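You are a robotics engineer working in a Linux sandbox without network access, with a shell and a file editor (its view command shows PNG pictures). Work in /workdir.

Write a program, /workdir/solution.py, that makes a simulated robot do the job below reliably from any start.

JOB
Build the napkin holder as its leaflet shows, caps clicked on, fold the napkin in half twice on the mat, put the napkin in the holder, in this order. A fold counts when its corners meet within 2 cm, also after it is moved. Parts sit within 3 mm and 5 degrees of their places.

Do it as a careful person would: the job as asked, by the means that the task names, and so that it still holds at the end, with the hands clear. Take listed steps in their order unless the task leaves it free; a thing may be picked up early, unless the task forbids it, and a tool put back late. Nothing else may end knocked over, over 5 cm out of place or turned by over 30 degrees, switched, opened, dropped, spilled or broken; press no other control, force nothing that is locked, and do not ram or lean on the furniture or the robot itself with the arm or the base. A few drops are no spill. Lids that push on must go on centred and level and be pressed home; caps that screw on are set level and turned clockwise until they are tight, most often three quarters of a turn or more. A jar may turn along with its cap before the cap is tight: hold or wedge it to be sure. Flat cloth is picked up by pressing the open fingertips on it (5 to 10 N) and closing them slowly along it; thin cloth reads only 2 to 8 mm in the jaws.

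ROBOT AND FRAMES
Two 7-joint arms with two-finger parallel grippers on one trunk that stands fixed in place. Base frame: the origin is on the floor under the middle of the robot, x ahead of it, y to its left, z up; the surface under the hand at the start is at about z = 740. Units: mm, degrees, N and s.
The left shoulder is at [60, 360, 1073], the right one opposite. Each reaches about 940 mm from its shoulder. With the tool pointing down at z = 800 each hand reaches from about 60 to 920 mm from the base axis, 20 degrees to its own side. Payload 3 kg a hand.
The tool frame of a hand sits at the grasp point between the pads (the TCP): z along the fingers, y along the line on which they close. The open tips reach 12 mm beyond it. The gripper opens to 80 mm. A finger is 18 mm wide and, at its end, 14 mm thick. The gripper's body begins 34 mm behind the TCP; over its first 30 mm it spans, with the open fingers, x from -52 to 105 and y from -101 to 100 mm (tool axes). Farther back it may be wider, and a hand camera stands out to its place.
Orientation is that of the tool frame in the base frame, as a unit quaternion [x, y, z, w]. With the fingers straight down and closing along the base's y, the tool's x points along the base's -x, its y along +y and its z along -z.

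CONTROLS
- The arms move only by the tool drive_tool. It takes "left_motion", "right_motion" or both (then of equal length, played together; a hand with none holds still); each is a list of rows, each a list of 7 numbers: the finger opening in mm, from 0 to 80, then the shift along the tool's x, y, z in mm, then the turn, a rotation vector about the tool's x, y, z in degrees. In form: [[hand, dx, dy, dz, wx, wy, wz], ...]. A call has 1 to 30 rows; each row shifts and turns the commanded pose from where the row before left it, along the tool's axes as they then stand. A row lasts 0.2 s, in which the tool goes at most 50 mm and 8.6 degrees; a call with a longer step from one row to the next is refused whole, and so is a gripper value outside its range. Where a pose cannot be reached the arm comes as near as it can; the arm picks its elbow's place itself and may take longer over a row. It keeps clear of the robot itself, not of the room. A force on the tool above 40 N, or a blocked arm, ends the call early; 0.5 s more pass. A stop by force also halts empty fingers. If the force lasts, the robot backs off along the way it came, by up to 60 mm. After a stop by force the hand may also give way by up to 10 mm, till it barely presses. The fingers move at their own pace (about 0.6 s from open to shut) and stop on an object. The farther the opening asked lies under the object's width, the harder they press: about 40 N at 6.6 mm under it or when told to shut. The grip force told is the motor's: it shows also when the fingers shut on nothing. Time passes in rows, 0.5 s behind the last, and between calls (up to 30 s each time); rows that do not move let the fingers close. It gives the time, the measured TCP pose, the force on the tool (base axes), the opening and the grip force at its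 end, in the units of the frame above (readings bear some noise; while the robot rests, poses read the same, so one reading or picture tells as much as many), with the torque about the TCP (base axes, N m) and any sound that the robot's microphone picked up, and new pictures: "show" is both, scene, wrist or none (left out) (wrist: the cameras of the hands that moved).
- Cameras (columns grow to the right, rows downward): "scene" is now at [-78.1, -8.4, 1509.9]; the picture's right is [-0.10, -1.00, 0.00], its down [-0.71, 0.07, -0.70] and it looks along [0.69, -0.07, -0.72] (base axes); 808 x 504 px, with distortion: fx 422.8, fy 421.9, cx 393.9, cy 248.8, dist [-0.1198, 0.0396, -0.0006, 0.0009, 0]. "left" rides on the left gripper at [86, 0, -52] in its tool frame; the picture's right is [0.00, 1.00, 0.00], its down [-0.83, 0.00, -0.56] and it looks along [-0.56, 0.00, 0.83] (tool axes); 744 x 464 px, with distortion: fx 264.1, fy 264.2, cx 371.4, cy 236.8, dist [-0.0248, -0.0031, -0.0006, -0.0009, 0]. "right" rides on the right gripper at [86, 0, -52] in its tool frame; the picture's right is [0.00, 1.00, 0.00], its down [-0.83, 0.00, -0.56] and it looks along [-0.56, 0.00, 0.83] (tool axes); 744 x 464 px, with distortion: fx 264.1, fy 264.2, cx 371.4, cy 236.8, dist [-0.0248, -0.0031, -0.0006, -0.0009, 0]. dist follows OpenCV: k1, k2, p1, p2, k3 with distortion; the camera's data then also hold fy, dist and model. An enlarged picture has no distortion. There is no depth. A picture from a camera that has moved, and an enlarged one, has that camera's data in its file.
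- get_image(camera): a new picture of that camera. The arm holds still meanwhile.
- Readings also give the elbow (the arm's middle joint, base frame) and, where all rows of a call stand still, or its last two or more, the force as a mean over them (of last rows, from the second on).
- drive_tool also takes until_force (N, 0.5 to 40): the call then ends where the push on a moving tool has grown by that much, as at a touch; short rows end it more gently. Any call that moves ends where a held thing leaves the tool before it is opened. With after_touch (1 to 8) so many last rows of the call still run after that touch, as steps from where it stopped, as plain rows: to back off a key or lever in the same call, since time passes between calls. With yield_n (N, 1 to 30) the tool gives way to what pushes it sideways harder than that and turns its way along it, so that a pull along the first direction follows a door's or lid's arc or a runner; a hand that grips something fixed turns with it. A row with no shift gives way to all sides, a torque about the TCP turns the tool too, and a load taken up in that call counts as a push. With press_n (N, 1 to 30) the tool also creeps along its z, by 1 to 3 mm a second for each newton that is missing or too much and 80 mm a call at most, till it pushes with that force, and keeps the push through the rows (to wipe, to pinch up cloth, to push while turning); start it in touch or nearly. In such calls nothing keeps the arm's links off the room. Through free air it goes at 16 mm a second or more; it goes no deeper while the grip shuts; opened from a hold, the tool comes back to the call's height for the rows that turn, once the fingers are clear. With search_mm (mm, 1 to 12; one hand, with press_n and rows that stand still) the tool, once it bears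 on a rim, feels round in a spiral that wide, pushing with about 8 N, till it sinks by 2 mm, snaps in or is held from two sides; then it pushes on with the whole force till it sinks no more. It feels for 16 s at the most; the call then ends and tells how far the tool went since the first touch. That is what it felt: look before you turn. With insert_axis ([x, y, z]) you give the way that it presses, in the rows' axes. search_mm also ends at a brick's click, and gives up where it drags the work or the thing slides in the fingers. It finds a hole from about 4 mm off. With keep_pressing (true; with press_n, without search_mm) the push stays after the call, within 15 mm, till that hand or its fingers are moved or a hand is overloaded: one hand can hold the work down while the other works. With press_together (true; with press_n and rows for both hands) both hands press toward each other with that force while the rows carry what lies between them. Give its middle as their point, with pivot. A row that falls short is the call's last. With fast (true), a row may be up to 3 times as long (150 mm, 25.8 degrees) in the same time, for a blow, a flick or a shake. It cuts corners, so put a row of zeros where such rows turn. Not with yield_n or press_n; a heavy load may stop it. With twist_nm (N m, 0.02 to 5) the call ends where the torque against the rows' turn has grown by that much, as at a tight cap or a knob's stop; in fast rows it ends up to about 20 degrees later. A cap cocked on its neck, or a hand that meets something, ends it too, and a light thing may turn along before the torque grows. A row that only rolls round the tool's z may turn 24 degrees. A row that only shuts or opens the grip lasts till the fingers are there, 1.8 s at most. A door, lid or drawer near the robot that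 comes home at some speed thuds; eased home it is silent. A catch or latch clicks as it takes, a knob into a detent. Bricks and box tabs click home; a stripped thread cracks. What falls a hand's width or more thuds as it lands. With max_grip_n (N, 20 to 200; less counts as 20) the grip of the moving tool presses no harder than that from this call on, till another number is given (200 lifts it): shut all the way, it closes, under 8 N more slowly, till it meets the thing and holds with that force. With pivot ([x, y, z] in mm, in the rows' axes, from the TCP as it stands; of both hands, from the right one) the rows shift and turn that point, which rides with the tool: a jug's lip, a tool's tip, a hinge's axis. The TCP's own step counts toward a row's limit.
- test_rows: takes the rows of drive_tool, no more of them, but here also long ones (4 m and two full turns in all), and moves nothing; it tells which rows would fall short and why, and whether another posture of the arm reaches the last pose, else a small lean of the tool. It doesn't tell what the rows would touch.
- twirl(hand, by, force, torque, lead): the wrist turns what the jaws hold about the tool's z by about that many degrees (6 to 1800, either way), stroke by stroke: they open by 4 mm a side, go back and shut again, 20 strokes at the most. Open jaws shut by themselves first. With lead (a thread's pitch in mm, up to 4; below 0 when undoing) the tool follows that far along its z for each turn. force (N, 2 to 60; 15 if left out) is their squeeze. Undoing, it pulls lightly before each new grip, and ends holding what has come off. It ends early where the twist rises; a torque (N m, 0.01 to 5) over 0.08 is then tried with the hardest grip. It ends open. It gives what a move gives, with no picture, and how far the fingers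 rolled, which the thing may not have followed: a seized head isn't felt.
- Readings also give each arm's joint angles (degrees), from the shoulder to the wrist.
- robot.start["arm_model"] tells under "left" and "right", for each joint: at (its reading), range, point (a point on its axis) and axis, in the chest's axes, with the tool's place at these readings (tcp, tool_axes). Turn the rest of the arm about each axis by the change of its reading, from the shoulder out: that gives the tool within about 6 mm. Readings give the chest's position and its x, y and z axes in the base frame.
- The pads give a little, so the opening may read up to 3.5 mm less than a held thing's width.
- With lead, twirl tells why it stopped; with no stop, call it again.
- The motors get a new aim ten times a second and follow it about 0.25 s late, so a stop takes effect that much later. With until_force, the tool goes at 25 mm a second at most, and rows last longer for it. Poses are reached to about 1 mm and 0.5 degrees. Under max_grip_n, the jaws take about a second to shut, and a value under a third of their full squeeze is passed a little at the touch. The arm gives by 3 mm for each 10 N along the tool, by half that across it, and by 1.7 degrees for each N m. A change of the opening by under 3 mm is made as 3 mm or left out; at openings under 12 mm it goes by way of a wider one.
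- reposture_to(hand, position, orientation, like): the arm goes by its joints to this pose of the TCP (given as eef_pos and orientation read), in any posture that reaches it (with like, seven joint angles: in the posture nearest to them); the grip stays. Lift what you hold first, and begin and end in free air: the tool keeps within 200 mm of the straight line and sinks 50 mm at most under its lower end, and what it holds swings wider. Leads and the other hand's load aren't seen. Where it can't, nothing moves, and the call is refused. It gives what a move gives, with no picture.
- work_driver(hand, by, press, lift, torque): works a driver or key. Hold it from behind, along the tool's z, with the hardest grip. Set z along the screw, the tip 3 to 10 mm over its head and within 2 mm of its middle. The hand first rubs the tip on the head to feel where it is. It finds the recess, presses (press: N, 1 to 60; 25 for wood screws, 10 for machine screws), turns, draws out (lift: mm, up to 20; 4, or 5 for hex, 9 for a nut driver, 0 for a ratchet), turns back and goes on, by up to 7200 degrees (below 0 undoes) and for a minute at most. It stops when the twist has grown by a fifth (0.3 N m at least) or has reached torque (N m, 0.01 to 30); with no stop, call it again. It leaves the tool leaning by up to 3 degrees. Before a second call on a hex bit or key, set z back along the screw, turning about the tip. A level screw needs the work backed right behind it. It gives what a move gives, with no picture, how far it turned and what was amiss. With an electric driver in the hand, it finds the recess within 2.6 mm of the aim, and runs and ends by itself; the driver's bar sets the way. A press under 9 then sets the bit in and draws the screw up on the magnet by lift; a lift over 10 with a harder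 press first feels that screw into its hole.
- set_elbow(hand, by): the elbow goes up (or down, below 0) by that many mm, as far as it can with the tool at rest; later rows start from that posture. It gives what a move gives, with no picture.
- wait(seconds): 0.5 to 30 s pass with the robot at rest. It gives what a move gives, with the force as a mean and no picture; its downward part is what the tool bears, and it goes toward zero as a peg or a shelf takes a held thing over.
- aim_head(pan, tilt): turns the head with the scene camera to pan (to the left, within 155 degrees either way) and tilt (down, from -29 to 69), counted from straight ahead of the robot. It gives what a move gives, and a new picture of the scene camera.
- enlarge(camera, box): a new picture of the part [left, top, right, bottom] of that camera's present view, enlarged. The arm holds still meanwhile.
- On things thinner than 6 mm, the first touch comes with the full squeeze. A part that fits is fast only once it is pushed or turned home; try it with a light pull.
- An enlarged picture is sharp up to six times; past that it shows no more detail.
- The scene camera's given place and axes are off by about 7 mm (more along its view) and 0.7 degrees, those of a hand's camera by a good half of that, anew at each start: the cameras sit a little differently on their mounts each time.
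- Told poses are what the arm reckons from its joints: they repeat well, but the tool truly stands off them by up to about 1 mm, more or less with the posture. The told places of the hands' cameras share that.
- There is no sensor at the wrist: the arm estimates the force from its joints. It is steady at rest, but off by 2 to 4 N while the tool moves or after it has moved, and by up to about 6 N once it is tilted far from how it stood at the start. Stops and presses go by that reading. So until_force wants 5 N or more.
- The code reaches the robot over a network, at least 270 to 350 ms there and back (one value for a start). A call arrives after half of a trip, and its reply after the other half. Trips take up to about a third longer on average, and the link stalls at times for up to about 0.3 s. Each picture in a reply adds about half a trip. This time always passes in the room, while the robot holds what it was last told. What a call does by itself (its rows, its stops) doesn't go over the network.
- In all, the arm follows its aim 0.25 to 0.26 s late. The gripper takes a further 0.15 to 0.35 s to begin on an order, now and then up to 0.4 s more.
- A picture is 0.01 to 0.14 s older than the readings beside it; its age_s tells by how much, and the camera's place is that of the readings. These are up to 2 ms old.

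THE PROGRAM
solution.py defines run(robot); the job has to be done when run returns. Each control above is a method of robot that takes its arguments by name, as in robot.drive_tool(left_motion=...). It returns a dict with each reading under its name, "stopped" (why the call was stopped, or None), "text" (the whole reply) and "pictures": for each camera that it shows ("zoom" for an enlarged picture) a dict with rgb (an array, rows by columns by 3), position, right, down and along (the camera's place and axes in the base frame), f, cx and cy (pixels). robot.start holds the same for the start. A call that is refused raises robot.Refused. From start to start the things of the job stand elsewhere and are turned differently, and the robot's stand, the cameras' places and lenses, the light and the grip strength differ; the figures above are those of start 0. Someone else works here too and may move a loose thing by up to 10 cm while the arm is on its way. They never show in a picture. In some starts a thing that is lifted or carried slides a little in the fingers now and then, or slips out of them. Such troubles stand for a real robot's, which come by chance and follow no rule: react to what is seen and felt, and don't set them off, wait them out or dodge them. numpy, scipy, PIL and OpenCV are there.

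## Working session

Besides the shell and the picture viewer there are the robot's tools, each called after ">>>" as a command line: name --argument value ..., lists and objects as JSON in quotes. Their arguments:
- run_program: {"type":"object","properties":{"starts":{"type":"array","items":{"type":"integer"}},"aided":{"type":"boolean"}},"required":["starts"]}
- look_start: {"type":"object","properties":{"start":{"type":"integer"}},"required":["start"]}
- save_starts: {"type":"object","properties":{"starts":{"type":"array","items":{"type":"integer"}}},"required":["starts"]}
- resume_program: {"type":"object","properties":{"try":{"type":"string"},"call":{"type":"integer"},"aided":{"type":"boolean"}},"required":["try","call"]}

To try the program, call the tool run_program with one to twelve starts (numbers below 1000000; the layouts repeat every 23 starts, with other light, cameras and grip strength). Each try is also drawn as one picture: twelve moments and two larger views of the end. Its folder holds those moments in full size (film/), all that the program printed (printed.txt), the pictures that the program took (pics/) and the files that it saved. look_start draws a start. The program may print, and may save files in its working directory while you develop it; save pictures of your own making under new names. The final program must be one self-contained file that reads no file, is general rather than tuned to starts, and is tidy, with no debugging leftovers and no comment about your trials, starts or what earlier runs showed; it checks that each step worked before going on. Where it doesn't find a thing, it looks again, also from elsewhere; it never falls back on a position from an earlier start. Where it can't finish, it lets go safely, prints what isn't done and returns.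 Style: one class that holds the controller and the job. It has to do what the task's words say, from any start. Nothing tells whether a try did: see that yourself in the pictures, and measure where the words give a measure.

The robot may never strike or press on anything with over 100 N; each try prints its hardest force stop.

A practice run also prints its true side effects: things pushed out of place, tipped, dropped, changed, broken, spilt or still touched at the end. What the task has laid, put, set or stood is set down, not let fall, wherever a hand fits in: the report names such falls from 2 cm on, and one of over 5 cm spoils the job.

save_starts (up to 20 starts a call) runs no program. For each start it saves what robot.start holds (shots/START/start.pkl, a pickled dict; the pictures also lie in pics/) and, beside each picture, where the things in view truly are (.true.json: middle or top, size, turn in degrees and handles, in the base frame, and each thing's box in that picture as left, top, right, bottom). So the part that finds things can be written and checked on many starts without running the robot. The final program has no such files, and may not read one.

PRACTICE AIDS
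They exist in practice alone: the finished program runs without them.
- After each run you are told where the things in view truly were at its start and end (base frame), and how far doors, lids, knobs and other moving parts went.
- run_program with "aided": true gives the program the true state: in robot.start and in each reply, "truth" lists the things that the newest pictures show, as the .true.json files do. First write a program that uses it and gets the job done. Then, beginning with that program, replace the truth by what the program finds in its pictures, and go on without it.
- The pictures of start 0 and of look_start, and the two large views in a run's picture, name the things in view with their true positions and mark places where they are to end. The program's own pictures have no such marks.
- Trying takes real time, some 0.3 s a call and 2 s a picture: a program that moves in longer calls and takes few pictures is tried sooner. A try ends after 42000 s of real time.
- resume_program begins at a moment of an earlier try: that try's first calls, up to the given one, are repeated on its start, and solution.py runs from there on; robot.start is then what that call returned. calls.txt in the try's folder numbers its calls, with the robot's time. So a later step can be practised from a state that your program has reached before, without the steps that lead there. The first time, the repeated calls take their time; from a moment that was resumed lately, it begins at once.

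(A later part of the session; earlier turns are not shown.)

```bash
cd /workdir && cat src/30_job.py src/39_run.py && cat dev/y3.py dev/m3.py dev/q.py dev/spy.py mk.sh dev.sh
```

```text
# ---------------------------------------------------------------- the job

class Trouble(Exception):
    """A step didn't work."""


class Misfit(Trouble):
    """A part is still held, but doesn't sit in the fingers as it should or doesn't go in."""


class NapkinJob:
    def __init__(self, robot):
        self.robot = robot
        self.reading = dict(robot.start)
        self.grip = dict.fromkeys(HANDS, 80.0)
        self.mount = {}
        self.cast = dict.fromkeys(HANDS + ('scene',), np.zeros(2))
        self.holder = self.leaflet = self.rack = self.mat = self.napkin = None
        self.seated, self.capped = set(), set()
        self.loose_panels, self.loose_caps = [], []
        self.folds, self.stowed = 0, False
        self.crease = self.open_side = np.zeros(3)

    # ------------------------------------------------------------ moving

    def call(self, control, **arguments):
        reply = getattr(self.robot, control)(**arguments)
        self.reading.update(reply)
        return reply

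    def pose(self, hand):
        return frame(self.reading[hand + '_eef_pos'], Rotation.from_quat(self.reading[hand + '_orientation']).as_matrix())

    def width(self, hand):
        return self.reading[hand + '_width']

    def drive(self, ways, step=40.0, opening=None, **options):
        """Moves the hands in step with each other through their lists of poses, and the jaws to `opening` meanwhile."""
        points = {hand: [way_point(hand, self.pose(hand))] for hand in ways}
        count = 0
        for goals in zip(*ways.values()):
            legs = {hand: way_point(hand, goal) - points[hand][-1] for hand, goal in zip(ways, goals)}
            rows = 1 + int(max(max(norm(leg[:3]) / step, (abs(leg[3]) + norm(leg[4:])) / 8) for leg in legs.values()))
            for hand, leg in legs.items():
                points[hand] += [points[hand][-1] + leg * k / rows for k in range(1, rows + 1)]
            count += rows
        openings = {hand: np.linspace(self.grip[hand], self.grip[hand] if opening is None else opening, count + 1)[1:] for hand in ways}
        self.grip.update({hand: float(openings[hand][-1]) for hand in ways})
        for first in range(0, count, 30):
            motions = {hand + '_motion': motion_rows(points[hand][first:first + 31], openings[hand][first:]) for hand in ways}
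            reply = self.call('drive_tool', **motions, **options)
            if reply['stopped']:
                break
        return reply

    def move(self, ways, step=40.0, tolerance=4.0, **options):
        """Like drive, but the hands have to get there."""
        for _ in range(3):
            stopped = self.drive(ways, step, **options)['stopped']
            if stopped:
                raise Trouble(f'a move was stopped: {stopped}')
            ways = {hand: way[-1:] for hand, way in ways.items()}
            distance, angle = np.max([misfit(self.pose(hand), way[0]) for hand, way in ways.items()], axis=0)
            if distance < tolerance and angle < tolerance:
                return
        if distance > tolerance + 4 or angle > tolerance + 2:
            raise Trouble('a hand fell short of its goal')

    def travel(self, goals, **options):
        """Takes the hands up, across and down to their goals."""
        ways = {}
        for hand, goal in goals.items():
            start = self.pose(hand)
            low = TRAVEL if norm(start[:2, 3] - goal[:2, 3]) > 30 or misfit(start, goal)[1] > 10 else 0
            ways[hand] = [raised(start, max(start[2, 3], low)), raised(goal, max(goal[2, 3], low)), goal]
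        self.move(ways, **options)

    def hold_still(self, hands, rows=1, **options):
        return self.call('drive_tool', **{hand + '_motion': [[self.grip[hand]] + [0] * 6] * rows for hand in hands}, **options)

    def set_grip(self, hands, opening):
        self.grip.update(dict.fromkeys(hands, float(opening)))
        self.hold_still(hands, 2)

    def rise(self, hands, z=HOVER):
        """Draws the hands straight up, slowly at first."""
        low = [hand for hand in hands if self.pose(hand)[2, 3] < z - 5]
        if low:
            self.move({hand: [raised(self.pose(hand), z)] for hand in low}, step=15)

    def swing_elbow(self, hand, swing):
        """Gives the arm a posture with the upper arm turned outward by about this angle; the tool ends where it is."""
        angles, pose = self.reading[hand + '_joint angles'], self.pose(hand)
        if angles[1] < 0 or not -20 < angles[2] - swing < 40:
            inward = -SIDE[hand] * bearing(pose[:3, 3] - shoulder(hand))
            like = (inward - 0.7 * swing, 35, swing, angles[3], -0.6 * swing, angles[5], twist(hand, pose) - 45 + 0.4 * swing)
            self.call('reposture_to', hand=hand, position=self.reading[hand + '_eef_pos'],
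                      orientation=self.reading[hand + '_orientation'], like=[float(angle) for angle in like])

    def park(self, *hands):
        rests = {hand: tool((480, 700 * SIDE[hand], 1020), 0) for hand in hands}
        away = {hand: rest for hand, rest in rests.items() if misfit(self.pose(hand), rest)[0] > 20}
        if away:
            self.travel(away)
        for hand in away:
            self.swing_elbow(hand, 15)

    def make_room_for(self, hand):
        self.park(*(other for other in HANDS if other != hand))

    # ------------------------------------------------------------ looking

    def look(self, camera):
        picture = self.call('get_image', camera=camera)['pictures'][camera]
        tint = tints(picture['rgb'])
        self.cast[camera] = colour_cast(tint, self.cast[camera])
        tint[..., :2] -= self.cast[camera]
        view = dict(picture, tint=tint, smooth=cv2.GaussianBlur(np.float32(picture['rgb']), (0, 0), 0.6),
                    camera=nudged(camera_pose(picture), self.mount.get(camera, np.zeros(6))),
                    covered=np.zeros(tint.shape[:2], np.float32))
        if camera == 'scene':
            return view
        view.update(tool=self.pose(camera), opening=self.width(camera))
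        view = masked(view, moved_boxes(view['tool'], grown(hand_boxes(0)[6:7], 4)))
        view['body'] = view['covered']
        return masked(view, moved_boxes(view['tool'], grown(finger_boxes(view['opening']), 4)))

    def views(self, hand, point, yaw=0.0, heights=(930, 1060)):
        """Views of a place from above, then from higher up and from either side."""
        self.make_room_for(hand)
        for aside, z in [(0, z) for z in heights] + [(130, heights[-1]), (-130, heights[-1])]:
            place = at(point, z) + spin(yaw) @ (0.3 * (865 - z), aside, 0)
            self.travel({hand: within_reach(hand, tool(place, yaw))})
            yield self.look(hand)

    def overviews(self):
        """Views of the table from the head, with the hands out of the way."""
        self.park(*HANDS)
        for pan, tilt in ((0, 47), (-22, 50), (22, 50), (0, 60)):
            self.call('aim_head', pan=pan, tilt=tilt)
            yield self.look('scene')

    def track_holder(self, view, spans=(8, 8, 2, 2)):
        """The holder's pose in this view if it is about where it was, else None."""
        pose, support = track(view, holder_outline(self.seated, self.capped), self.holder, spans, tilt=0.3)
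        if support < 0.72:
            return None
        self.holder = levelled(pose, TABLE)
        return frame(pose[:3, 3], self.holder[:3, :3])

    def spot_holder(self, view):
        """Takes the holder's rough place from a view that shows it anywhere."""
        rough = find_holder(view)
        if rough is not None:
            before = 0 if self.holder is None else yaw_of(self.holder)
            self.holder = frame(rough[:3, 3], spin(before + wrap(yaw_of(rough) - before, 90)))
        return rough is not None

    def measure_holder(self, hand):
        """Looks at the holder from above; the first time, this also calibrates the hand's camera."""
        self.make_room_for(hand)
        for attempt in range(5):
            if self.holder is None or attempt in (2, 4):
                if not any(self.spot_holder(view) for view in self.overviews()):
                    break
            yaw = wrap(yaw_of(self.holder), 90)
            view = next(self.views(hand, self.holder[:3, 3], yaw, heights=(930 if attempt != 1 else 1000,)))
            if hand in self.mount and self.track_holder(view) is not None:
                return view
            if not self.spot_holder(view):
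                continue
            if hand in self.mount:
                if self.track_holder(view, (20, 20, 2, 4)) is not None:
                    return view
                continue
            mount, pose, support = calibrate(view, self.holder, holder_outline(self.seated, self.capped))
            if support > 0.75 and norm(pose[:2, 3] - view['tool'][:2, 3]) < 180:
                self.mount[hand], self.holder = mount, levelled(pose, TABLE)
                return dict(view, camera=nudged(view['camera'], mount))
        raise Trouble("the holder isn't found")

    def built_boxes(self):
        """The holder with what is on it so far."""
        parts = [panel_box(slot_frame(side)) for side in self.seated] + [cap_box(cap_frame(k)) for k in self.capped]
        return moved_boxes(self.holder, holder_boxes() + parts)

    def obstacles(self, but=None):
        """Points on everything that the hands have to keep clear of."""
        boxes = self.built_boxes()
        boxes += [panel_box(pose) for _, pose in self.loose_panels if pose is not but]
        boxes += [cap_box(pose) for pose in self.loose_caps if pose is not but]
        if self.leaflet is not None:
            boxes.append(box(self.leaflet @ frame((-3, 0, 0), turn((0, 27, 0))), (0, 1), (-500, 400), (0, 200)))
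        return surface_points(boxes)

    def survey(self):
        """Finds the holder, which way its grain runs, and the leaflet that stands behind it."""
        for hand in HANDS:
            view = self.measure_holder(hand)
        if not grain_runs_along_x(view, self.holder):
            self.holder = self.holder @ frame((0, 0, 0), spin(90))
        self.see_caps()

    def see_panels(self, view):
        """Lists the panels that stand in the rack, as this view shows them."""
        view = masked(view, grown(self.built_boxes(), 3))
        found = []
        for colour in ('blue', 'white'):
            for rough in find_panels(view, colour, view['tool'][:2, 3], 260)[:5]:
                pose, support = track(view, panel_outline(), rough, (8, 3, 1, 2))
                if support > 0.85 and panel_colour(view, pose) == colour:
                    found.append((colour, levelled(pose, TABLE + RACK_FLOOR)))
        self.loose_panels = found

    def find_panel(self, colour):
        """Looks for a panel of this colour: in the rack, and for the rack if that is not yet known."""
        for attempt in range(2):
            if self.rack is None or attempt:
                near = self.holder[:2, 3] - (0, 200)
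                spotted = (find_panels(masked(view, grown(self.built_boxes(), 25)), colour, near, (250, 300))
                           for view in self.overviews())
                self.rack = next((poses[0][:3, 3] for poses in spotted if poses), at(near, TABLE))
            for view in self.views('right', self.rack, heights=(910, 1000)):
                self.see_panels(view)
                if any(name == colour for name, _ in self.loose_panels):
                    self.rack = np.mean([pose[:3, 3] for _, pose in self.loose_panels], axis=0)
                    return
        raise Trouble(f'no {colour} panel is found')

    def caps_in(self, view, middle, half):
        """The caps that stand on the table in this part of a view."""
        view = masked(view, grown(self.built_boxes(), 1))
        found = []
        for rough in find_caps(view, middle, half):
            pose, support = track(view, cap_outline, rough, (6, 6, 0.3, 0))
            pose = frame(at(pose[:3, 3], TABLE))
            found.append((support + stands_out_white(view, pose), pose))
        return distinct([pose for score, pose in sorted(found, key=lambda pair: -pair[0]) if score > 1.62], 15)

    def see_caps(self):
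        """Lists the loose caps, and notes where the leaflet stands."""
        middle, wanted = self.holder[:3, 3] + (130, 0, 0), 4 - len(self.capped)
        self.loose_caps = []
        for view in self.views('right', middle, heights=(950, 1040)):
            leaflet = find_leaflet(view, middle)
            self.leaflet = self.leaflet if leaflet is None else leaflet
            self.loose_caps = distinct(self.loose_caps + self.caps_in(view, middle[:2] - (50, 0), (280, 400)), 15)[:wanted]
            if len(self.loose_caps) == wanted and self.leaflet is not None:
                return

    # ------------------------------------------------------------ handling parts

    def pick(self, hand, part, locate, grasp, opening, widths):
        """Takes the part that stands at this pose. `locate(view, pose)` gives its pose in a close view,
        `grasp` is the tool's pose on the part, and `widths` what the jaws should then read."""
        self.make_room_for(hand)
        self.grip[hand] = float(opening)
        for _ in range(4):
            self.travel({hand: raised(part @ grasp, HOVER)})
            part = locate(self.look(hand), part)
            if misfit(self.pose(hand), raised(part @ grasp, HOVER))[0] < 6:
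                break
        else:
            raise Trouble("the part doesn't stay where it is")
        goal = part @ grasp
        self.move({hand: [raised(goal, 822)]}, step=10, tolerance=1.5)
        self.move({hand: [goal]}, step=10, tolerance=1.5, until_force=9)
        held = inverse(self.pose(hand)) @ part
        self.take(hand, widths)
        return held

    def take(self, hand, widths):
        """Shuts the jaws on a part that should read between these widths, and lifts it."""
        opening = self.grip[hand]
        self.set_grip([hand], 0)
        if not widths[0] < self.width(hand) < widths[1]:
            self.set_grip([hand], opening)
            raise Trouble('the jaws missed the part')
        self.rise([hand], 850)

    def set_down(self, hand, held, yaw, force):
        """Lowers the held part, turned to this yaw, till it bears on the middle of the holder's floor."""
        self.rise([hand], TRAVEL)
        for attempt in range(3):
            goal = frame(at(self.holder[:3, 3], TABLE + FLOOR), spin(yaw)) @ inverse(held)
            self.travel({hand: shifted(goal, (0, 0, 100))})
            before = self.holder
            if self.track_holder(self.look(hand)) is None:
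                self.measure_holder(hand)
            if misfit(before, self.holder)[0] < 10:
                break
        self.move({hand: [shifted(goal, (0, 0, 45))]}, step=15)
        self.drive({hand: [shifted(goal, (0, 0, -8))]}, step=3, until_force=force)
        return goal @ held

    def line_up(self, hand, held, shape, locate_held, above):
        """Brings the held part to the pose `above` on the holder, by pictures that show both.
        Returns the part's pose in the hand and the holder's pose as the last picture shows it."""
        hover = 30
        for _ in range(10):
            self.travel({hand: shifted(self.holder @ above, (0, 0, hover)) @ inverse(held)}, step=40 if hover else 12)
            view = self.look(hand)
            held = inverse(view['tool']) @ locate_held(view, view['tool'] @ held)
            holder = self.track_holder(masked(view, grown([shape(view['tool'] @ held)], 1)))
            if holder is None:
                self.rise([hand], TRAVEL)
                self.measure_holder(hand)
                hover = 30
            elif hover:
                hover = 0
            else:
                return held, holder
        raise Misfit("the part can't be lined up with the holder")

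    def settle(self, hand, goal, tolerance):
        """Corrects the tool till it stands this close to the goal, sideways."""
        for _ in range(6):
            if norm(self.pose(hand)[:2, 3] - goal[:2, 3]) < tolerance:
                break
            self.drive({hand: [goal]}, step=10)

    def loosen(self, hand, opening):
        """Takes the load off the tool, then opens the jaws."""
        for _ in range(4):
            push = self.reading[hand + '_contact_force'][2]
            if push < 5:
                break
            self.drive({hand: [shifted(self.pose(hand), (0, 0, 0.3 * push))]}, step=2)
        self.set_grip([hand], opening)

    def let_go(self, hand, opening):
        self.loosen(hand, opening)
        self.rise([hand], 850)

    def run(self):
        try:
            self.survey()
            self.build()
            self.fold_and_stow()
        except (Trouble, self.robot.Refused) as trouble:
            print('Not finished:', trouble)
        self.park(*HANDS)


def run(robot):
    NapkinJob(robot).run()
ST = {'70': ('150_start70', 78), '75': ('150_start75', 73), '69a': ('148_start69', 63), '70a': ('148_start70', 64), '74': ('150_start74', 59), '76': ('150_start76', 74), '71': ('150_start71', 60), '69': ('150_start69', 71)}
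I = lambda a: str(np.round(a).astype(int).tolist()).replace(' ', '')
def corners(job, g=np.eye(4)):
    job.call('get_image', camera='left'); t = things(job, 'napkin')[0]; job.top = t['top_z'] - TABLE; job.out = apply(inverse(g), np.array(t['corners'], float)); return apply(inverse(g), np.array(t['own_corners'], float))
def spread(Z): return max(norm(a - b) for a in Z for b in Z)
def pair(job, g, half, path, step=12, **k):
    job.drive({h: [hand_pair(g, half, z, a, *p)[h] for a, z, *p in path] for h in HANDS}, step=step, **k)
G = frame((480, 200, TABLE))
def rep(job, out, tag):
    Z = corners(job, G); out += [tag, I(Z[:, 0]), I(Z[:, 1] - Z[:, 1].mean()), 'e%d' % spread(Z), 'top%d' % job.top]
def lay(job, out, grip, half, fh, p, rel):
    out.append('w%.1f/%.1f' % (job.width('left'), job.width('right')))
    pair(job, grip, half, [(0, 110), (0, 205)], 15); job.hold_still(HANDS, 5); out.append('H' + I(job.pose(fh)[2, 3] - corners(job)[:, 2]))
    pair(job, G, half, [(255, 205), MAT_PATH[0]], 18); job.hold_still(HANDS, 3); pair(job, G, half, [(a, z + 0.1 * p * (z < 25), -p * (z < 100)) for a, z in MAT_PATH[1:]])
    job.set_grip(HANDS, 46 - p)
    if rel: pair(job, G, half, [(-rel, 19 + 0.1 * p, -p)], 5)
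    pair(job, G, half, [(-rel, 46, -p), (-rel, 46, 0)]); rep(job, out, 'rel')
    job.call('enlarge', camera=fh, box=[262, 220, 482, 370])
def take(job, out, fh, op=50, c=12, z0=25, z1=18, z2=None, p=18, fi=2, ci=17, mid=12):
    Z = corners(job, G); a, b = sorted(sorted(job.out, key=lambda c: c[0])[:2], key=lambda c: c[1]); s = SIDE[fh]
    B = b if s > 0 else a; yaw = bearing(Z.mean(0) - B); half = (166 - ci - fi) / 2
    g = G @ frame(at(B, 0), spin(yaw)) @ frame((c, -s * (fi + half), 0)); job.grip = dict.fromkeys(HANDS, float(op))
    shot = lambda: job.call('enlarge', camera=fh, box=[282, 265, 462, 395])
    pair(job, g, half, [(0, 50, -p), (0, z0 + 3, -p)], 12); pair(job, g, half, [(0, z0, -p)], 5); shot()
    pair(job, g, half, [(0, z1 + 0.01, -p), (0.01, z1, -p)], max(abs(z1 - z0), 0.02) / 8, opening=mid); shot()
    if z2: pair(job, g, half, [(0, z2, -p)], 3)
    job.set_grip(HANDS, 2); return g, half
def main(job):
    v, name = variant(); restore(job, *ST[v['s']]); out = [name, '\n    ']
    try:
        globals()['OPEN_INSETS'] = (17, v.get('ins', -3), 2)
        l, r = (job.pose(h)[:3, 3] for h in HANDS); grip = frame(at((l + r) / 2, TABLE), spin(bearing(l - r) - 90)); half = norm((l - r)[:2]) / 2
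        job.grip = dict.fromkeys(HANDS, 50.0); grip, half = job.fit_to_edges(grip, half); fh, inset = min(job.insets(grip).items(), key=lambda p: p[1])
        pair(job, grip, half, [(0, 21)], 8); pair(job, grip, half, [(0, 16)], 5); job.hold_still(HANDS, 4, press_n=7, keep_pressing=True); job.gather(16)
        pair(job, grip, half, [(0, 24)], 8); job.set_grip(HANDS, 30); d = (12 - inset) / 2; grip = grip @ frame((0, -SIDE[fh] * d, 0)); half -= d
        pair(job, grip, half, [(0, 22)], 8); pair(job, grip, half, [(0, v.get('z', 18))], 4); job.call('enlarge', camera=fh, box=[282, 265, 462, 395])
        job.call('drive_tool', **{h + '_motion': [[w] + [0] * 6 for w in (24, 18, 12, 2, 2, 2)] for h in HANDS}); job.grip = dict.fromkeys(HANDS, 2.0)
        lay(job, out, grip, half, fh, v.get('p', 0), v.get('rel', 0))
        for t in v['t']:
            out += ['\n       take']; g, half = take(job, out, fh, **t); lay(job, out, g, half, fh, v.get('p', 0), v.get('rel', 0))
    finally: result(*out)
def my_start():
    import os, re
    try: return int(re.search(r'start(\d+)', os.getcwd()).group(1))
    except Exception: return -1
def watch2(job):
    job.dev = []
    def corners_now():
        job.call('get_image', camera='left'); t = things(job, 'napkin')
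        return (np.array(t[0]['own_corners'], float), t[0]['top_z'] - TABLE) if t else (None, 0)
    def spread_now(release=None, way=1):
        C, top = corners_now()
        if C is None: return 'unseen'
        D = sorted(norm(a - b) for a, b in itertools.combinations(C, 2)); X = way * apply(inverse(release), C)[:, 0]
        return 'e%d top%d x%s' % (D[1] if job.folds < 1 else D[-1], top, np.round(X).astype(int).tolist())
    def wrap_(name, after):
        f = getattr(job, name)
        def g(*a, **k):
            n = len(_LOG); r = f(*a, **k); job.dev.append(after(n, a, r)); return r
        setattr(job, name, g)
    W = lambda: 'w%.1f/%.1f' % (job.width('left'), job.width('right'))
    wrap_('drag', lambda n, a, r: 'drag'); wrap_('pinch_up', lambda n, a, r: 'pinch@%d %s' % (n, W())); wrap_('take_crease', lambda n, a, r: 'take@%d %s' % (n, W()))
    wrap_('lay_cloth', lambda n, a, r: 'LAID[%d,y%d] %s |' % (a[3], yaw_of(a[2]), spread_now(a[2], a[3])))
    def hung(n, a, r):
        if a[0][-1][2] < 170: return ''
        if len(a[0]) == 2: return ''
        C, _ = corners_now(); return 'H%s' % np.round(job.pose('left')[2, 3] - C[:, 2]).astype(int).tolist() if C is not None else ''
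    wrap_('move_pair', hung)
    wrap_('see_napkin', lambda n, a, r: 'see(%.2f %s)' % (r, 'x'.join('%d' % norm(b - c) for c, b in sides_of(job.napkin))) if job.dev and job.dev[-1][:4] == 'LAID' else '')
    arch = room_under_arch
    def arch2(*a): r = arch(*a); job.dev.append('arch%d' % r); return r
    globals()['room_under_arch'] = arch2
    def ti(self, *a): Exception.__init__(self, *a); note('   TROUBLE', *a); job.dev.append('!%s#%d' % (a[0][:40], len(_LOG)))
    Trouble.__init__ = ti
    obstacles = job.obstacles
    def obs(but=None):
        k = job.seated, job.capped; job.seated = job.capped = {0, 1, 2, 3}
        r = obstacles(but); job.seated, job.capped = k; return r
    job.obstacles = obs
def main(job):
    watch2(job)
    try:
        v, name = variant(); globals().update(v); job.dev.append(name)
        for hand in HANDS: job.measure_holder(hand)
        job.persist(job.fold, lambda: job.folds == 2, 2); job.stow()
    except Trouble: pass
    finally: open('summary.txt', 'w').write(' '.join(x for x in job.dev if x).replace(', ', ','))
def variant():
    import fcntl
    with open('/workdir/dev/queue.txt', 'r+') as f:
        fcntl.flock(f, fcntl.LOCK_EX); L = f.read().split('\n'); f.seek(0); f.truncate(); f.write('\n'.join(L[1:]))
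    note('VARIANT', L[0]); return eval('dict(%s)' % L[0]), L[0]
def result(*a):
    with open('/workdir/dev/results.txt', 'a') as f: print(*a, file=f)


# ---- development spy
import sys as _sys, pickle as _pickle, traceback as _tb, time as _time
np.set_printoptions(precision=2, suppress=True, linewidth=220)
_LOG = []; _JOB = []; _TXT = open('spy.txt', 'w')
def note(*a): print('#%d' % len(_LOG), *a, file=_TXT, flush=True)
class Spy:
    def __init__(s, r): s._r = r; s.start = r.start; s.Refused = r.Refused; s.truth = r.start.get('truth')
    def __getattr__(s, name):
        def f(**k):
            r = getattr(s._r, name)(**k)
            st = [fr.name for fr in _tb.extract_stack()[:-1] if fr.name not in ('call', '<genexpr>', '<lambda>', 'run', '<module>', 'persist')]
            d = {a: b for a, b in r.items() if a != 'pictures'}
            d['cams'] = {c: {a: b for a, b in p.items() if a != 'rgb'} for c, p in (r.get('pictures') or {}).items()}
            d['state'] = _pickle.dumps({a: b for a, b in vars(_JOB[0]).items() if a not in ('robot', 'reading', 'dev') and not callable(b)})
            _LOG.append((name, k, d, st[-4:]))
            if r.get('truth'): s.truth = r['truth']
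            hs = [h for h in HANDS if h + '_motion' in k or k.get('camera') == h]
            o = ' '.join('%s=%s' % (a, b) for a, b in k.items() if 'motion' not in a and a != 'insert_axis')
            note('>'.join([x for x in st if x not in ('drive', 'move', 'look', 'hold_still')][-2:]), o, *['%s %s w%.1f F%s' % (h[0], r[h + '_eef_pos'], r[h + '_width'], np.round(r[h + '_contact_force']).astype(int).tolist()) for h in hs if h + '_eef_pos' in r], *(['STOP', r['stopped']] if r.get('stopped') else []), *(['HEARD', r['heard']] if r.get('heard') else []))
            return r
        return f
_track = track
def track(view, outline, pose, spans, tilt=0.0):
    P, sup = _track(view, outline, pose, spans, tilt)
    caller = _sys._getframe(1).f_code.co_name
    if caller not in ('caps_in', 'see_panels'):
        e = inverse(pose) @ P; note('   track', caller, 'sup %.2f' % sup, 'step', np.r_[e[:3, 3], rotvec_of(e[:3, :3])])
    return P, sup
_Trouble_init = Trouble.__init__
def _ti(self, *a): Exception.__init__(self, *a); note('   TROUBLE', *a)
Trouble.__init__ = _ti
def run(robot):
    job = NapkinJob(Spy(robot)); _pickle.dump({a: b for a, b in robot.start.items() if a != 'pictures'}, open('start.pkl', 'wb'))
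    _JOB.append(job)
    try:
        (main if 'main' in globals() else NapkinJob.run)(job)
    except Exception:
        print(_tb.format_exc()[-900:])
    _pickle.dump(_LOG, open('log.pkl', 'wb'))
    print('calls', len(_LOG), 'time %.0f' % job.reading['time'])
def restore(job, run, call):
    L = _pickle.load(open('/workdir/runs/%s/log.pkl' % run, 'rb')); vars(job).update(_pickle.loads(L[call - 1][2]['state']))
def things(job, name): return [t for t in job.robot.truth if t['name'] == name and 'centre' in t]
#!/bin/bash
cat "$@" > /workdir/solution.py
#!/bin/bash
cd /workdir; cat src/*.py dev/spy.py "$@" > solution.py; python -m py_compile solution.py
```

```bash
cd /workdir && cat src/10_geo.py src/20_cam.py src/25_models.py
```

```text
# ---------------------------------------------------------------- geometry

def vec(*values):
    return np.array(values, float)


def at(point, z):
    """The place above or below a point at height z."""
    return vec(point[0], point[1], z)


def norm(v):
    return np.sqrt(np.square(v).sum(-1))


def unit(v):
    return v / np.maximum(norm(v), 1e-9)[..., None]


def heading(degrees):
    """The level unit vector that points at this angle."""
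    return vec(np.cos(np.radians(degrees)), np.sin(np.radians(degrees)), 0)


def bearing(v):
    return np.degrees(np.arctan2(v[1], v[0]))


def wrap(degrees, period=360):
    return (degrees + period / 2) % period - period / 2


def turn(rotvec):
    return cv2.Rodrigues(np.radians(vec(*rotvec)))[0]


def rotvec_of(axes):
    return np.degrees(Rotation.from_matrix(axes).as_rotvec())


def spin(degrees):
    c, s, _ = heading(degrees)
    return np.array([[c, -s, 0], [s, c, 0], [0, 0, 1]])


def frame(origin, axes=np.eye(3)):
    """A 4 x 4 pose."""
    pose = np.eye(4)
    pose[:3, :3], pose[:3, 3] = axes, origin
    return pose


def inverse(pose):
    return frame(-pose[:3, :3].T @ pose[:3, 3], pose[:3, :3].T)


def apply(pose, points):
    return np.asarray(points, float) @ pose[:3, :3].T + pose[:3, 3]


def nudged(pose, step):
    """The pose, shifted by step[:3] and turned by step[3:] in its own axes."""
    return pose @ frame(step[:3], turn(step[3:]))


def yaw_of(pose):
    return bearing(pose[:, 0])


def tool(point, yaw, lean=0.0, toward=0.0):
    """A tool pose with the fingers down. At yaw 0 the camera is on the robot's side;
    the fingers lean by `lean` degrees toward the bearing `toward`."""
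    return frame(point, turn(lean * heading(toward - 90)) @ spin(yaw) @ DOWN)


def yaw_and_lean(pose):
    """Splits a tool pose's orientation into its yaw and the rotation vector of its lean."""
    axis = vec(pose[1, 2], -pose[0, 2], 0)
    lean = unit(axis) * np.degrees(np.arctan2(norm(axis), -pose[2, 2]))
    return yaw_of(turn(-lean) @ pose[:3, :3] @ DOWN), lean


def shifted(pose, shift):
    return frame(pose[:3, 3] + shift, pose[:3, :3])


def raised(pose, z):
    return frame(at(pose[:3, 3], z), pose[:3, :3])


def slide(middle, shift, angle):
    """Motions that shift a thing and turn it about its middle, from none to the whole in eight steps."""
    return [frame(middle + shift * t, spin(angle * t)) @ frame(-middle) for t in np.linspace(0, 1, 9)]


def box(pose, x, y, z):
    """A box that spans these intervals in the given frame: its middle's pose and half sizes."""
    spans = np.array([x, y, z], float)
    return pose @ frame(spans.mean(1)), np.abs(spans[:, 1] - spans[:, 0]) / 2


def moved_boxes(pose, boxes):
    return [(pose @ middle, half) for middle, half in boxes]


def distance_to_boxes(boxes, points):
    """Signed distance from each point to the nearest box."""
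    nearest = np.full(len(points), np.inf)
    for middle, half in boxes:
        excess = np.abs((points - middle[:3, 3]) @ middle[:3, :3]) - half
        nearest = np.minimum(nearest, norm(np.maximum(excess, 0)) + np.minimum(excess.max(1), 0))
    return nearest


def hidden(boxes, eye, points):
    """Whether a box stands between the eye and each point."""
    blocked = np.zeros(len(points), bool)
    for middle, half in boxes:
        start = (eye - middle[:3, 3]) @ middle[:3, :3]
        ray = (points - eye) @ middle[:3, :3] + 1e-9
        one, other = (-half - start) / ray, (half - start) / ray
        enter, leave = np.minimum(one, other).max(1), np.maximum(one, other).min(1)
        blocked |= (enter < leave) & (enter < 1) & (leave > 0)
    return blocked


# ---------------------------------------------------------------- pictures

def camera_pose(picture):
    axes = np.c_[picture['right'], picture['down'], picture['along']]
    return frame(picture['position'], Rotation.from_matrix(axes).as_matrix())


def project(view, points, camera=None):
    """Pixels of base-frame points; points outside the lens's field get pixels far off."""
    local = apply(inverse(view['camera'] if camera is None else camera), points)
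    depth = np.maximum(local[..., 2], 1e-3)
    x, y = local[..., 0] / depth, local[..., 1] / depth
    r2 = np.minimum(x * x + y * y, 4.0)
    k1, k2, p1, p2, k3 = view.get('dist', np.zeros(5))
    radial = 1 + r2 * (k1 + r2 * (k2 + r2 * k3))
    u = x * radial + 2 * p1 * x * y + p2 * (r2 + 2 * x * x)
    v = y * radial + 2 * p2 * x * y + p1 * (r2 + 2 * y * y)
    pixels = np.stack([view['f'] * u + view['cx'], view.get('fy', view['f']) * v + view['cy']], -1) - 0.5
    return np.where(r2[..., None] < 4.0, pixels, -1e4)


def inside(view, pixels, margin=0):
    height, width = view['rgb'].shape[:2]
    return ((pixels >= margin) & (pixels <= vec(width - 1, height - 1) - margin)).all(-1)


def sample(image, pixels):
    """Bilinear samples of an image at a two-dimensional array of pixels."""
    return cv2.remap(image, pixels.astype(np.float32), None, cv2.INTER_LINEAR, borderMode=cv2.BORDER_REPLICATE)


def tints(rgb):
    """Per pixel: log R/B, log G*G/(R*B) and the log of the brightness."""
    red, green, blue = cv2.split(np.log(cv2.GaussianBlur(rgb.astype(np.float32), (0, 0), 0.7) + 4))
    return cv2.merge([red - blue, 2 * green - red - blue, (red + green + blue) / 3])


def colour_cast(tint, cast):
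    """Improves a guess of the camera's colour cast by the table's colour, if enough of it shows."""
    colours = tint[::4, ::4, :2].reshape(-1, 2) - COLOURS['table']
    for radius in (0.25, 0.12, 0.08):
        table = norm((colours - cast) * (1, 1.6)) < radius
        if table.mean() < 0.08:
            break
        cast = np.median(colours[table], axis=0)
    return cast


def has_colour(tint, *names):
    """Where the nearest of the known colours is one of these."""
    distances = np.stack([norm(tint[..., :2] - np.float32(c)) for c in COLOURS.values()], -1)
    return np.isin(distances.argmin(-1), [list(COLOURS).index(name) for name in names])


def plan(view, z, middle, half, step):
    """The view as seen from straight above, for things at height z:
    the places of its cells, their tints, and which of them the camera sees."""
    xs, ys = (np.arange(m - h, m + h, step) for m, h in zip(middle, np.broadcast_to(half, 2)))
    places = np.stack(np.broadcast_arrays(xs[:, None], ys[None], z), -1)
    pixels = project(view, places)
    seen = inside(view, pixels, 2) & (sample(view['covered'], pixels) < 0.5)
    return places, sample(view['tint'], pixels), seen


def masked(view, boxes):
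    """The view without the part of the picture that these boxes fill."""
    mask = view['covered'].copy()
    grid = np.array(list(itertools.product(np.linspace(-1, 1, 9), repeat=3)))
    for middle, half in boxes:
        pixels = project(view, apply(middle, grid * half))
        pixels = pixels[pixels[:, 0] > -1e4]
        if len(pixels):
            cv2.fillConvexPoly(mask, cv2.convexHull(pixels.astype(np.int32)), 1)
    return dict(view, covered=mask)


def peaks(score, least, apart):
    """Indices of the local maxima above a threshold, best first."""
    found = np.argwhere((score == ndimage.maximum_filter(score, 5)) & (score > least))
    kept = []
    for index in sorted(map(tuple, found), key=lambda i: -score[i]):
        if all(norm(np.subtract(index, other)) > apart for other in kept):
            kept.append(index)
    return kept


def distinct(poses, apart):
    """The poses without those that lie close to an earlier one."""
    return [pose for k, pose in enumerate(poses) if all(norm(pose[:2, 3] - other[:2, 3]) > apart for other in poses[:k])]


# ---------------------------------------------------------------- shapes

def finger_boxes(opening):
    gap = opening / 2
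    return [box(np.eye(4), x, (side * gap, side * (gap + thick)), z) for side in (1, -1)
            for x, thick, z in (((-9, 9), 14, (2, 12)), ((-10, 10), 20, (-13, 2)), ((-11, 11), 26, (-34, -13)))]


def hand_boxes(opening):
    """Fingers, body, camera and wrist in the tool's frame."""
    origin = np.eye(4)
    camera = frame((90, 0, -63), turn((0, -34, 0)))
    return finger_boxes(opening) + [
        box(origin, (-22, 22), (-101, 101), (-60, -34)), box(origin, (-32, 32), (-104, 104), (-100, -60)),
        box(origin, (-52, 0), (-18, 18), (-80, -41)), box(camera, (-15, 15), (-22, 22), (-14, 14)),
        box(origin, (0, 85), (-15, 15), (-95, -62)), box(origin, (-46, 46), (-46, 46), (-260, -100))]


def grown(boxes, margin):
    return [(middle, half + margin) for middle, half in boxes]


def post_frame(corner):
    """A post's place on the holder, with x and y pointing outward."""
    return frame((0, 0, 0), spin(90 * corner)) @ frame((POST_AT, POST_AT, 0))


def slot_frame(side):
    """Where a seated panel stands on the holder, with x along it."""
    return frame((0, 0, 0), spin(90 * side)) @ frame((POST_AT, 0, FLOOR), spin(90))


def prism_edges(pose, corners, bottom, top):
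    ring = list(zip(corners, corners[1:] + corners[:1]))
    edges = [((*a, z), (*b, z)) for a, b in ring for z in (bottom, top)] + [((*a, bottom), (*a, top)) for a in corners]
    return [apply(pose, edge) for edge in edges]


def rectangle(x, y):
    return [(x, y), (-x, y), (-x, -y), (x, -y)]


def panel_box(pose):
    return box(pose, (-PANEL_HALF, PANEL_HALF), (-PANEL_THICK / 2, PANEL_THICK / 2), (0, PANEL_HIGH))


def cap_box(pose):
    return box(pose, (-CAP_RADIUS, CAP_RADIUS), (-CAP_RADIUS, CAP_RADIUS), (0, CAP_HIGH))


def cap_frame(corner):
    return post_frame(corner) @ frame((0, 0, POST_TOP))


def holder_boxes():
    boxes = [box(np.eye(4), (-BASE_HALF, BASE_HALF), (-BASE_HALF, BASE_HALF), (0, FLOOR))]
    for corner in range(4):
        boxes += [box(post_frame(corner), x, y, (0, POST_TOP)) for x, y in (
            ((-6, 12), (-6, 12)), ((-12, 0), (3.5, 12)), ((3.5, 12), (-12, 0)), ((-12, -3.5), (-12, -3.5)))]
        boxes.append(box(post_frame(corner), (-2.7, 2.7), (-2.7, 2.7), (0, PEG_TOP)))
    return boxes


def edge_outline(edges, solids, covers=()):
    """An outline function for straight edges: eye -> visible points and their directions."""
    points, directions = [], []
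    for a, b in edges:
        length = norm(b - a)
        count = max(1, round(length ** 0.7 / 1.3))
        points += [a + (b - a) * t for t in np.linspace(1.5, length - 1.5, count + 2)[1:-1] / length]
        directions += [unit(b - a)] * count
    points, directions = np.array(points), np.array(directions)
    blockers = grown(solids, -0.15) + list(covers)

    def outline(eye):
        visible = ~hidden(blockers, eye, points)
        return points[visible], directions[visible]
    return outline


def holder_outline(sides=(), corners=()):
    """The holder's edges that show with panels on these sides and caps on these corners."""
    post = [(12, 12), (-12, 12), (-12, 3.5), (-6, 3.5), (-6, -3.5), (-12, -3.5),
            (-12, -12), (-3.5, -12), (-3.5, -6), (3.5, -6), (3.5, -12), (12, -12)]
    edges, inner = [], POST_AT - POST_HALF
    for k in range(4):
        edges += [edge for edge in prism_edges(post_frame(k), post, FLOOR, POST_TOP) if edge[:, 2].max() > FLOOR]
        side = frame((0, 0, 0), spin(90 * k))
        edges += [apply(side, [(BASE_HALF, -half, z), (BASE_HALF, half, z)]) for half, z in ((BASE_HALF, 0), (inner, FLOOR))]
    covers = grown([panel_box(slot_frame(k)) for k in sides], 0.7) + [cap_box(cap_frame(k)) for k in corners]
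    return edge_outline(edges, holder_boxes(), covers)


def panel_outline(whole=False):
    """The edges of a panel's top face, or of all of it; the short ones count four times."""
    edges = prism_edges(np.eye(4), rectangle(PANEL_HALF, PANEL_THICK / 2), 0, PANEL_HIGH)
    edges = [edge for edge in edges if whole or edge[:, 2].min() > 0]
    return edge_outline(edges + [edge for edge in edges if norm(edge[1] - edge[0]) < 10] * 3, [panel_box(np.eye(4))])


def pad_outline(opening):
    """The tip and the back of the dark pads, on the camera's side of the fingers."""
    edges = []
    for side in (1, -1):
        corner = vec(8.9, side * (opening / 2 + 9.3), 9.2)
        edges += [np.array([corner, corner - (0, 0, 14)]), np.array([corner, corner - (0, side * 9, 0)])] * 6
    return edge_outline(edges, [])


def cap_outline(eye):
    """A cap's silhouette: a short cylinder under a dome."""
    rings = [(CAP_RADIUS, z) for z in np.linspace(0, CAP_SIDE, 5)[:-1]]
    rings += [(CAP_RADIUS * c, CAP_SIDE + (CAP_HIGH - CAP_SIDE) * s) for c, s, _ in map(heading, range(0, 91, 6))]
    circle = np.array([heading(a) for a in range(0, 360, 6)])
    points = np.concatenate([circle * radius + (0, 0, z) for radius, z in rings])
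    axes = Rotation.align_vectors([unit(vec(0, 0, 10) - eye)], [(0, 0, 1)])[0].as_matrix()
    local = (points - eye) @ axes
    hull = points[cv2.convexHull(np.float32(local[:, :2] / local[:, 2:] * 1000), returnPoints=False)[:, 0]]
    hull = np.vstack([hull, hull[:1]])
    along = np.r_[0, np.cumsum(norm(np.diff(hull, axis=0)))]
    even = np.stack([np.interp(np.linspace(0, along[-1], 61)[:-1], along, hull[:, k]) for k in range(3)], -1)
    return even, unit(np.roll(even, -1, 0) - np.roll(even, 1, 0))


# ---------------------------------------------------------------- fitting shapes to pictures

def edge_profiles(view, outline, pose, reach):
    """Along the normals of a shape's visible outline: how sharply the colour changes within `reach` pixels.
    `pose` is the shape's place in the camera's frame."""
    points, directions = outline(inverse(pose)[:3, 3])
    pixels = project(view, apply(pose, points), np.eye(4))
    tangents = project(view, apply(pose, points + 0.5 * directions), np.eye(4)) - pixels
    usable = inside(view, pixels, 4) & (norm(tangents) > 0.05) & (norm(tangents) < 10)
    usable[usable] = view['covered'][tuple(np.round(pixels[usable, ::-1]).astype(int).T)] < 0.5
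    points, pixels, tangents = points[usable], pixels[usable], unit(tangents[usable])
    normals = tangents[:, ::-1] * (1, -1)
    offsets = np.arange(-reach, reach + 0.1, 0.5)
    if not len(points):
        return points, pixels, normals, offsets, np.zeros((0, len(offsets)))
    lines = pixels[:, None] + normals[:, None] * np.r_[-reach - 0.5, offsets, reach + 0.5][:, None]
    colours = sum(sample(view['smooth'], lines + tangents[:, None] * k) for k in (-1, 0, 1)) / 3
    return points, pixels, normals, offsets, norm(colours[:, 2:] - colours[:, :-2])


def normal_shifts(view, place, params, points, normals):
    """How far each point moves along its normal, in pixels, per unit of each parameter."""
    here = project(view, apply(place(view, params), points), np.eye(4))
    return np.stack([((project(view, apply(place(view, params + step), points), np.eye(4)) - here) * normals).sum(1) / 0.01
                     for step in np.eye(len(params)) * 0.01], -1)


def sweep(view, outline, place, params, spans):
    """The best of a grid of parameters within the spans, by the edges that the outline then lies on."""
    points, _, normals, offsets, edges = edge_profiles(view, outline, place(view, params), 40)
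    if len(points) < 10:
        return params
    edges = ndimage.maximum_filter1d(np.tanh(edges / 15), 3, axis=1)
    shifts = normal_shifts(view, place, params, points, normals)
    counts = np.clip(np.ceil(spans * np.percentile(np.abs(shifts), 80, axis=0) / 2), 0, 8).astype(int)
    grid = np.array(list(itertools.product(*(np.linspace(-s, s, 2 * n + 1) * (n > 0) for s, n in zip(spans, counts)))))
    index = np.clip(np.round((grid @ shifts.T - offsets[0]) * 2), 0, len(offsets) - 1).astype(int)
    return params + grid[edges[np.arange(len(points)), index].sum(1).argmax()]


def fit(sightings, params, prior, spread):
    """Moves outlines onto the edges in pictures. A sighting is (view, outline, place), where place(view, params)
    gives the outline's pose in the camera's frame; the parameters are expected within `spread` of `prior`.
    Returns the parameters and, for the worst sighting, the share of its outline that lies on an edge."""
    params, spread = np.array(params, float), np.array(spread, float)
    for width in (3, 2.5, 2, 1.5, 1.2, 1, 1, 1):
        rows, targets, support = [np.diag(1 / spread)], [(prior - params) / spread], []
        for view, outline, place in sightings:
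            points, _, normals, offsets, edges = edge_profiles(view, outline, place(view, params), np.ceil(2 * width) + 1)
            if len(points) < 10:
                return params, 0.0
            crest = np.zeros_like(edges)
            crest[:, 1:-1] = edges[:, 1:-1] * (edges[:, 1:-1] >= np.maximum(edges[:, :-2], edges[:, 2:]))
            best = np.clip((np.sqrt(crest) * np.exp(-(offsets / width) ** 2 / 4)).argmax(1), 1, len(offsets) - 2)
            before, top, after = (edges[np.arange(len(best)), best + k] for k in (-1, 0, 1))
            offset = offsets[best] + np.clip(0.25 * (after - before) / (2 * top - before - after + 1e-6), -0.5, 0.5)
            weight = np.clip((top - 4) / 10, 0, 1) / (1 + (2 * offset / width) ** 2)
            rows.append(normal_shifts(view, place, params, points, normals) * weight[:, None])
            targets.append(offset * weight)
            support.append(np.mean((top > 5) & (np.abs(offset) < 1.2)))
        params = params + np.linalg.lstsq(np.vstack(rows), np.concatenate(targets), rcond=None)[0]
    return params, min(support)


def upright(params):
    """The pose of a thing that stands level: x, y, z and yaw."""
    return frame(params[:3], spin(params[3]))


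def levelled(pose, z):
    return frame(at(pose[:3, 3], z), spin(yaw_of(pose)))


def track(view, outline, pose, spans, tilt=0.0):
    """Finds a thing near this pose, within these spans of x, y, z and yaw in its own axes.
    Returns its pose and the share of its outline that the picture bears out."""
    def place(view, step):
        return inverse(view['camera']) @ nudged(pose, step)
    spans = vec(*spans[:3], 0, 0, spans[3])
    step = sweep(view, outline, place, np.zeros(6), spans)
    step = sweep(view, outline, place, step, spans / 3)
    spread = spans / 2 + (0, 0, 0, tilt, tilt, 0) + 1e-3
    step, support = fit([(view, outline, place)], step, step * (1, 1, 0, 0, 0, 1), spread)
    return nudged(pose, step), support


def calibrate(view, holder, outline):
    """Where a hand's camera truly sits, from a view of the holder that also shows the pads.
    Returns the correction to the camera's pose, the holder's pose and the support."""
    def on_holder(view, params):
        return inverse(nudged(view['camera'], params[:6])) @ holder @ upright(params[6:])

    def on_tool(view, params):
        return inverse(nudged(view['camera'], params[:6])) @ view['tool']

    def mount_for(xy):
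        return np.r_[at(xy, TABLE - holder[2, 3]) @ view['camera'][:3, :3], 0, 0, 0]

    holder, _ = track(view, outline, holder, (20, 20, 16, 4))
    bare, pads = dict(view, covered=view['covered'] * 0), pad_outline(view['opening'])
    xy = sweep(bare, pads, lambda view, xy: on_tool(view, mount_for(xy)), np.zeros(2), vec(10, 10))
    params = np.r_[mount_for(xy), np.zeros(4)]
    holder = raised(shifted(holder, at(xy, 0)), TABLE)
    params, support = fit([(view, outline, on_holder), (bare, pads, on_tool)], params, np.zeros(10),
                          (4, 4, 8, 0.5, 0.5, 0.5, 20, 20, 2, 5))
    return params[:6], holder @ upright(params[6:]), support
```

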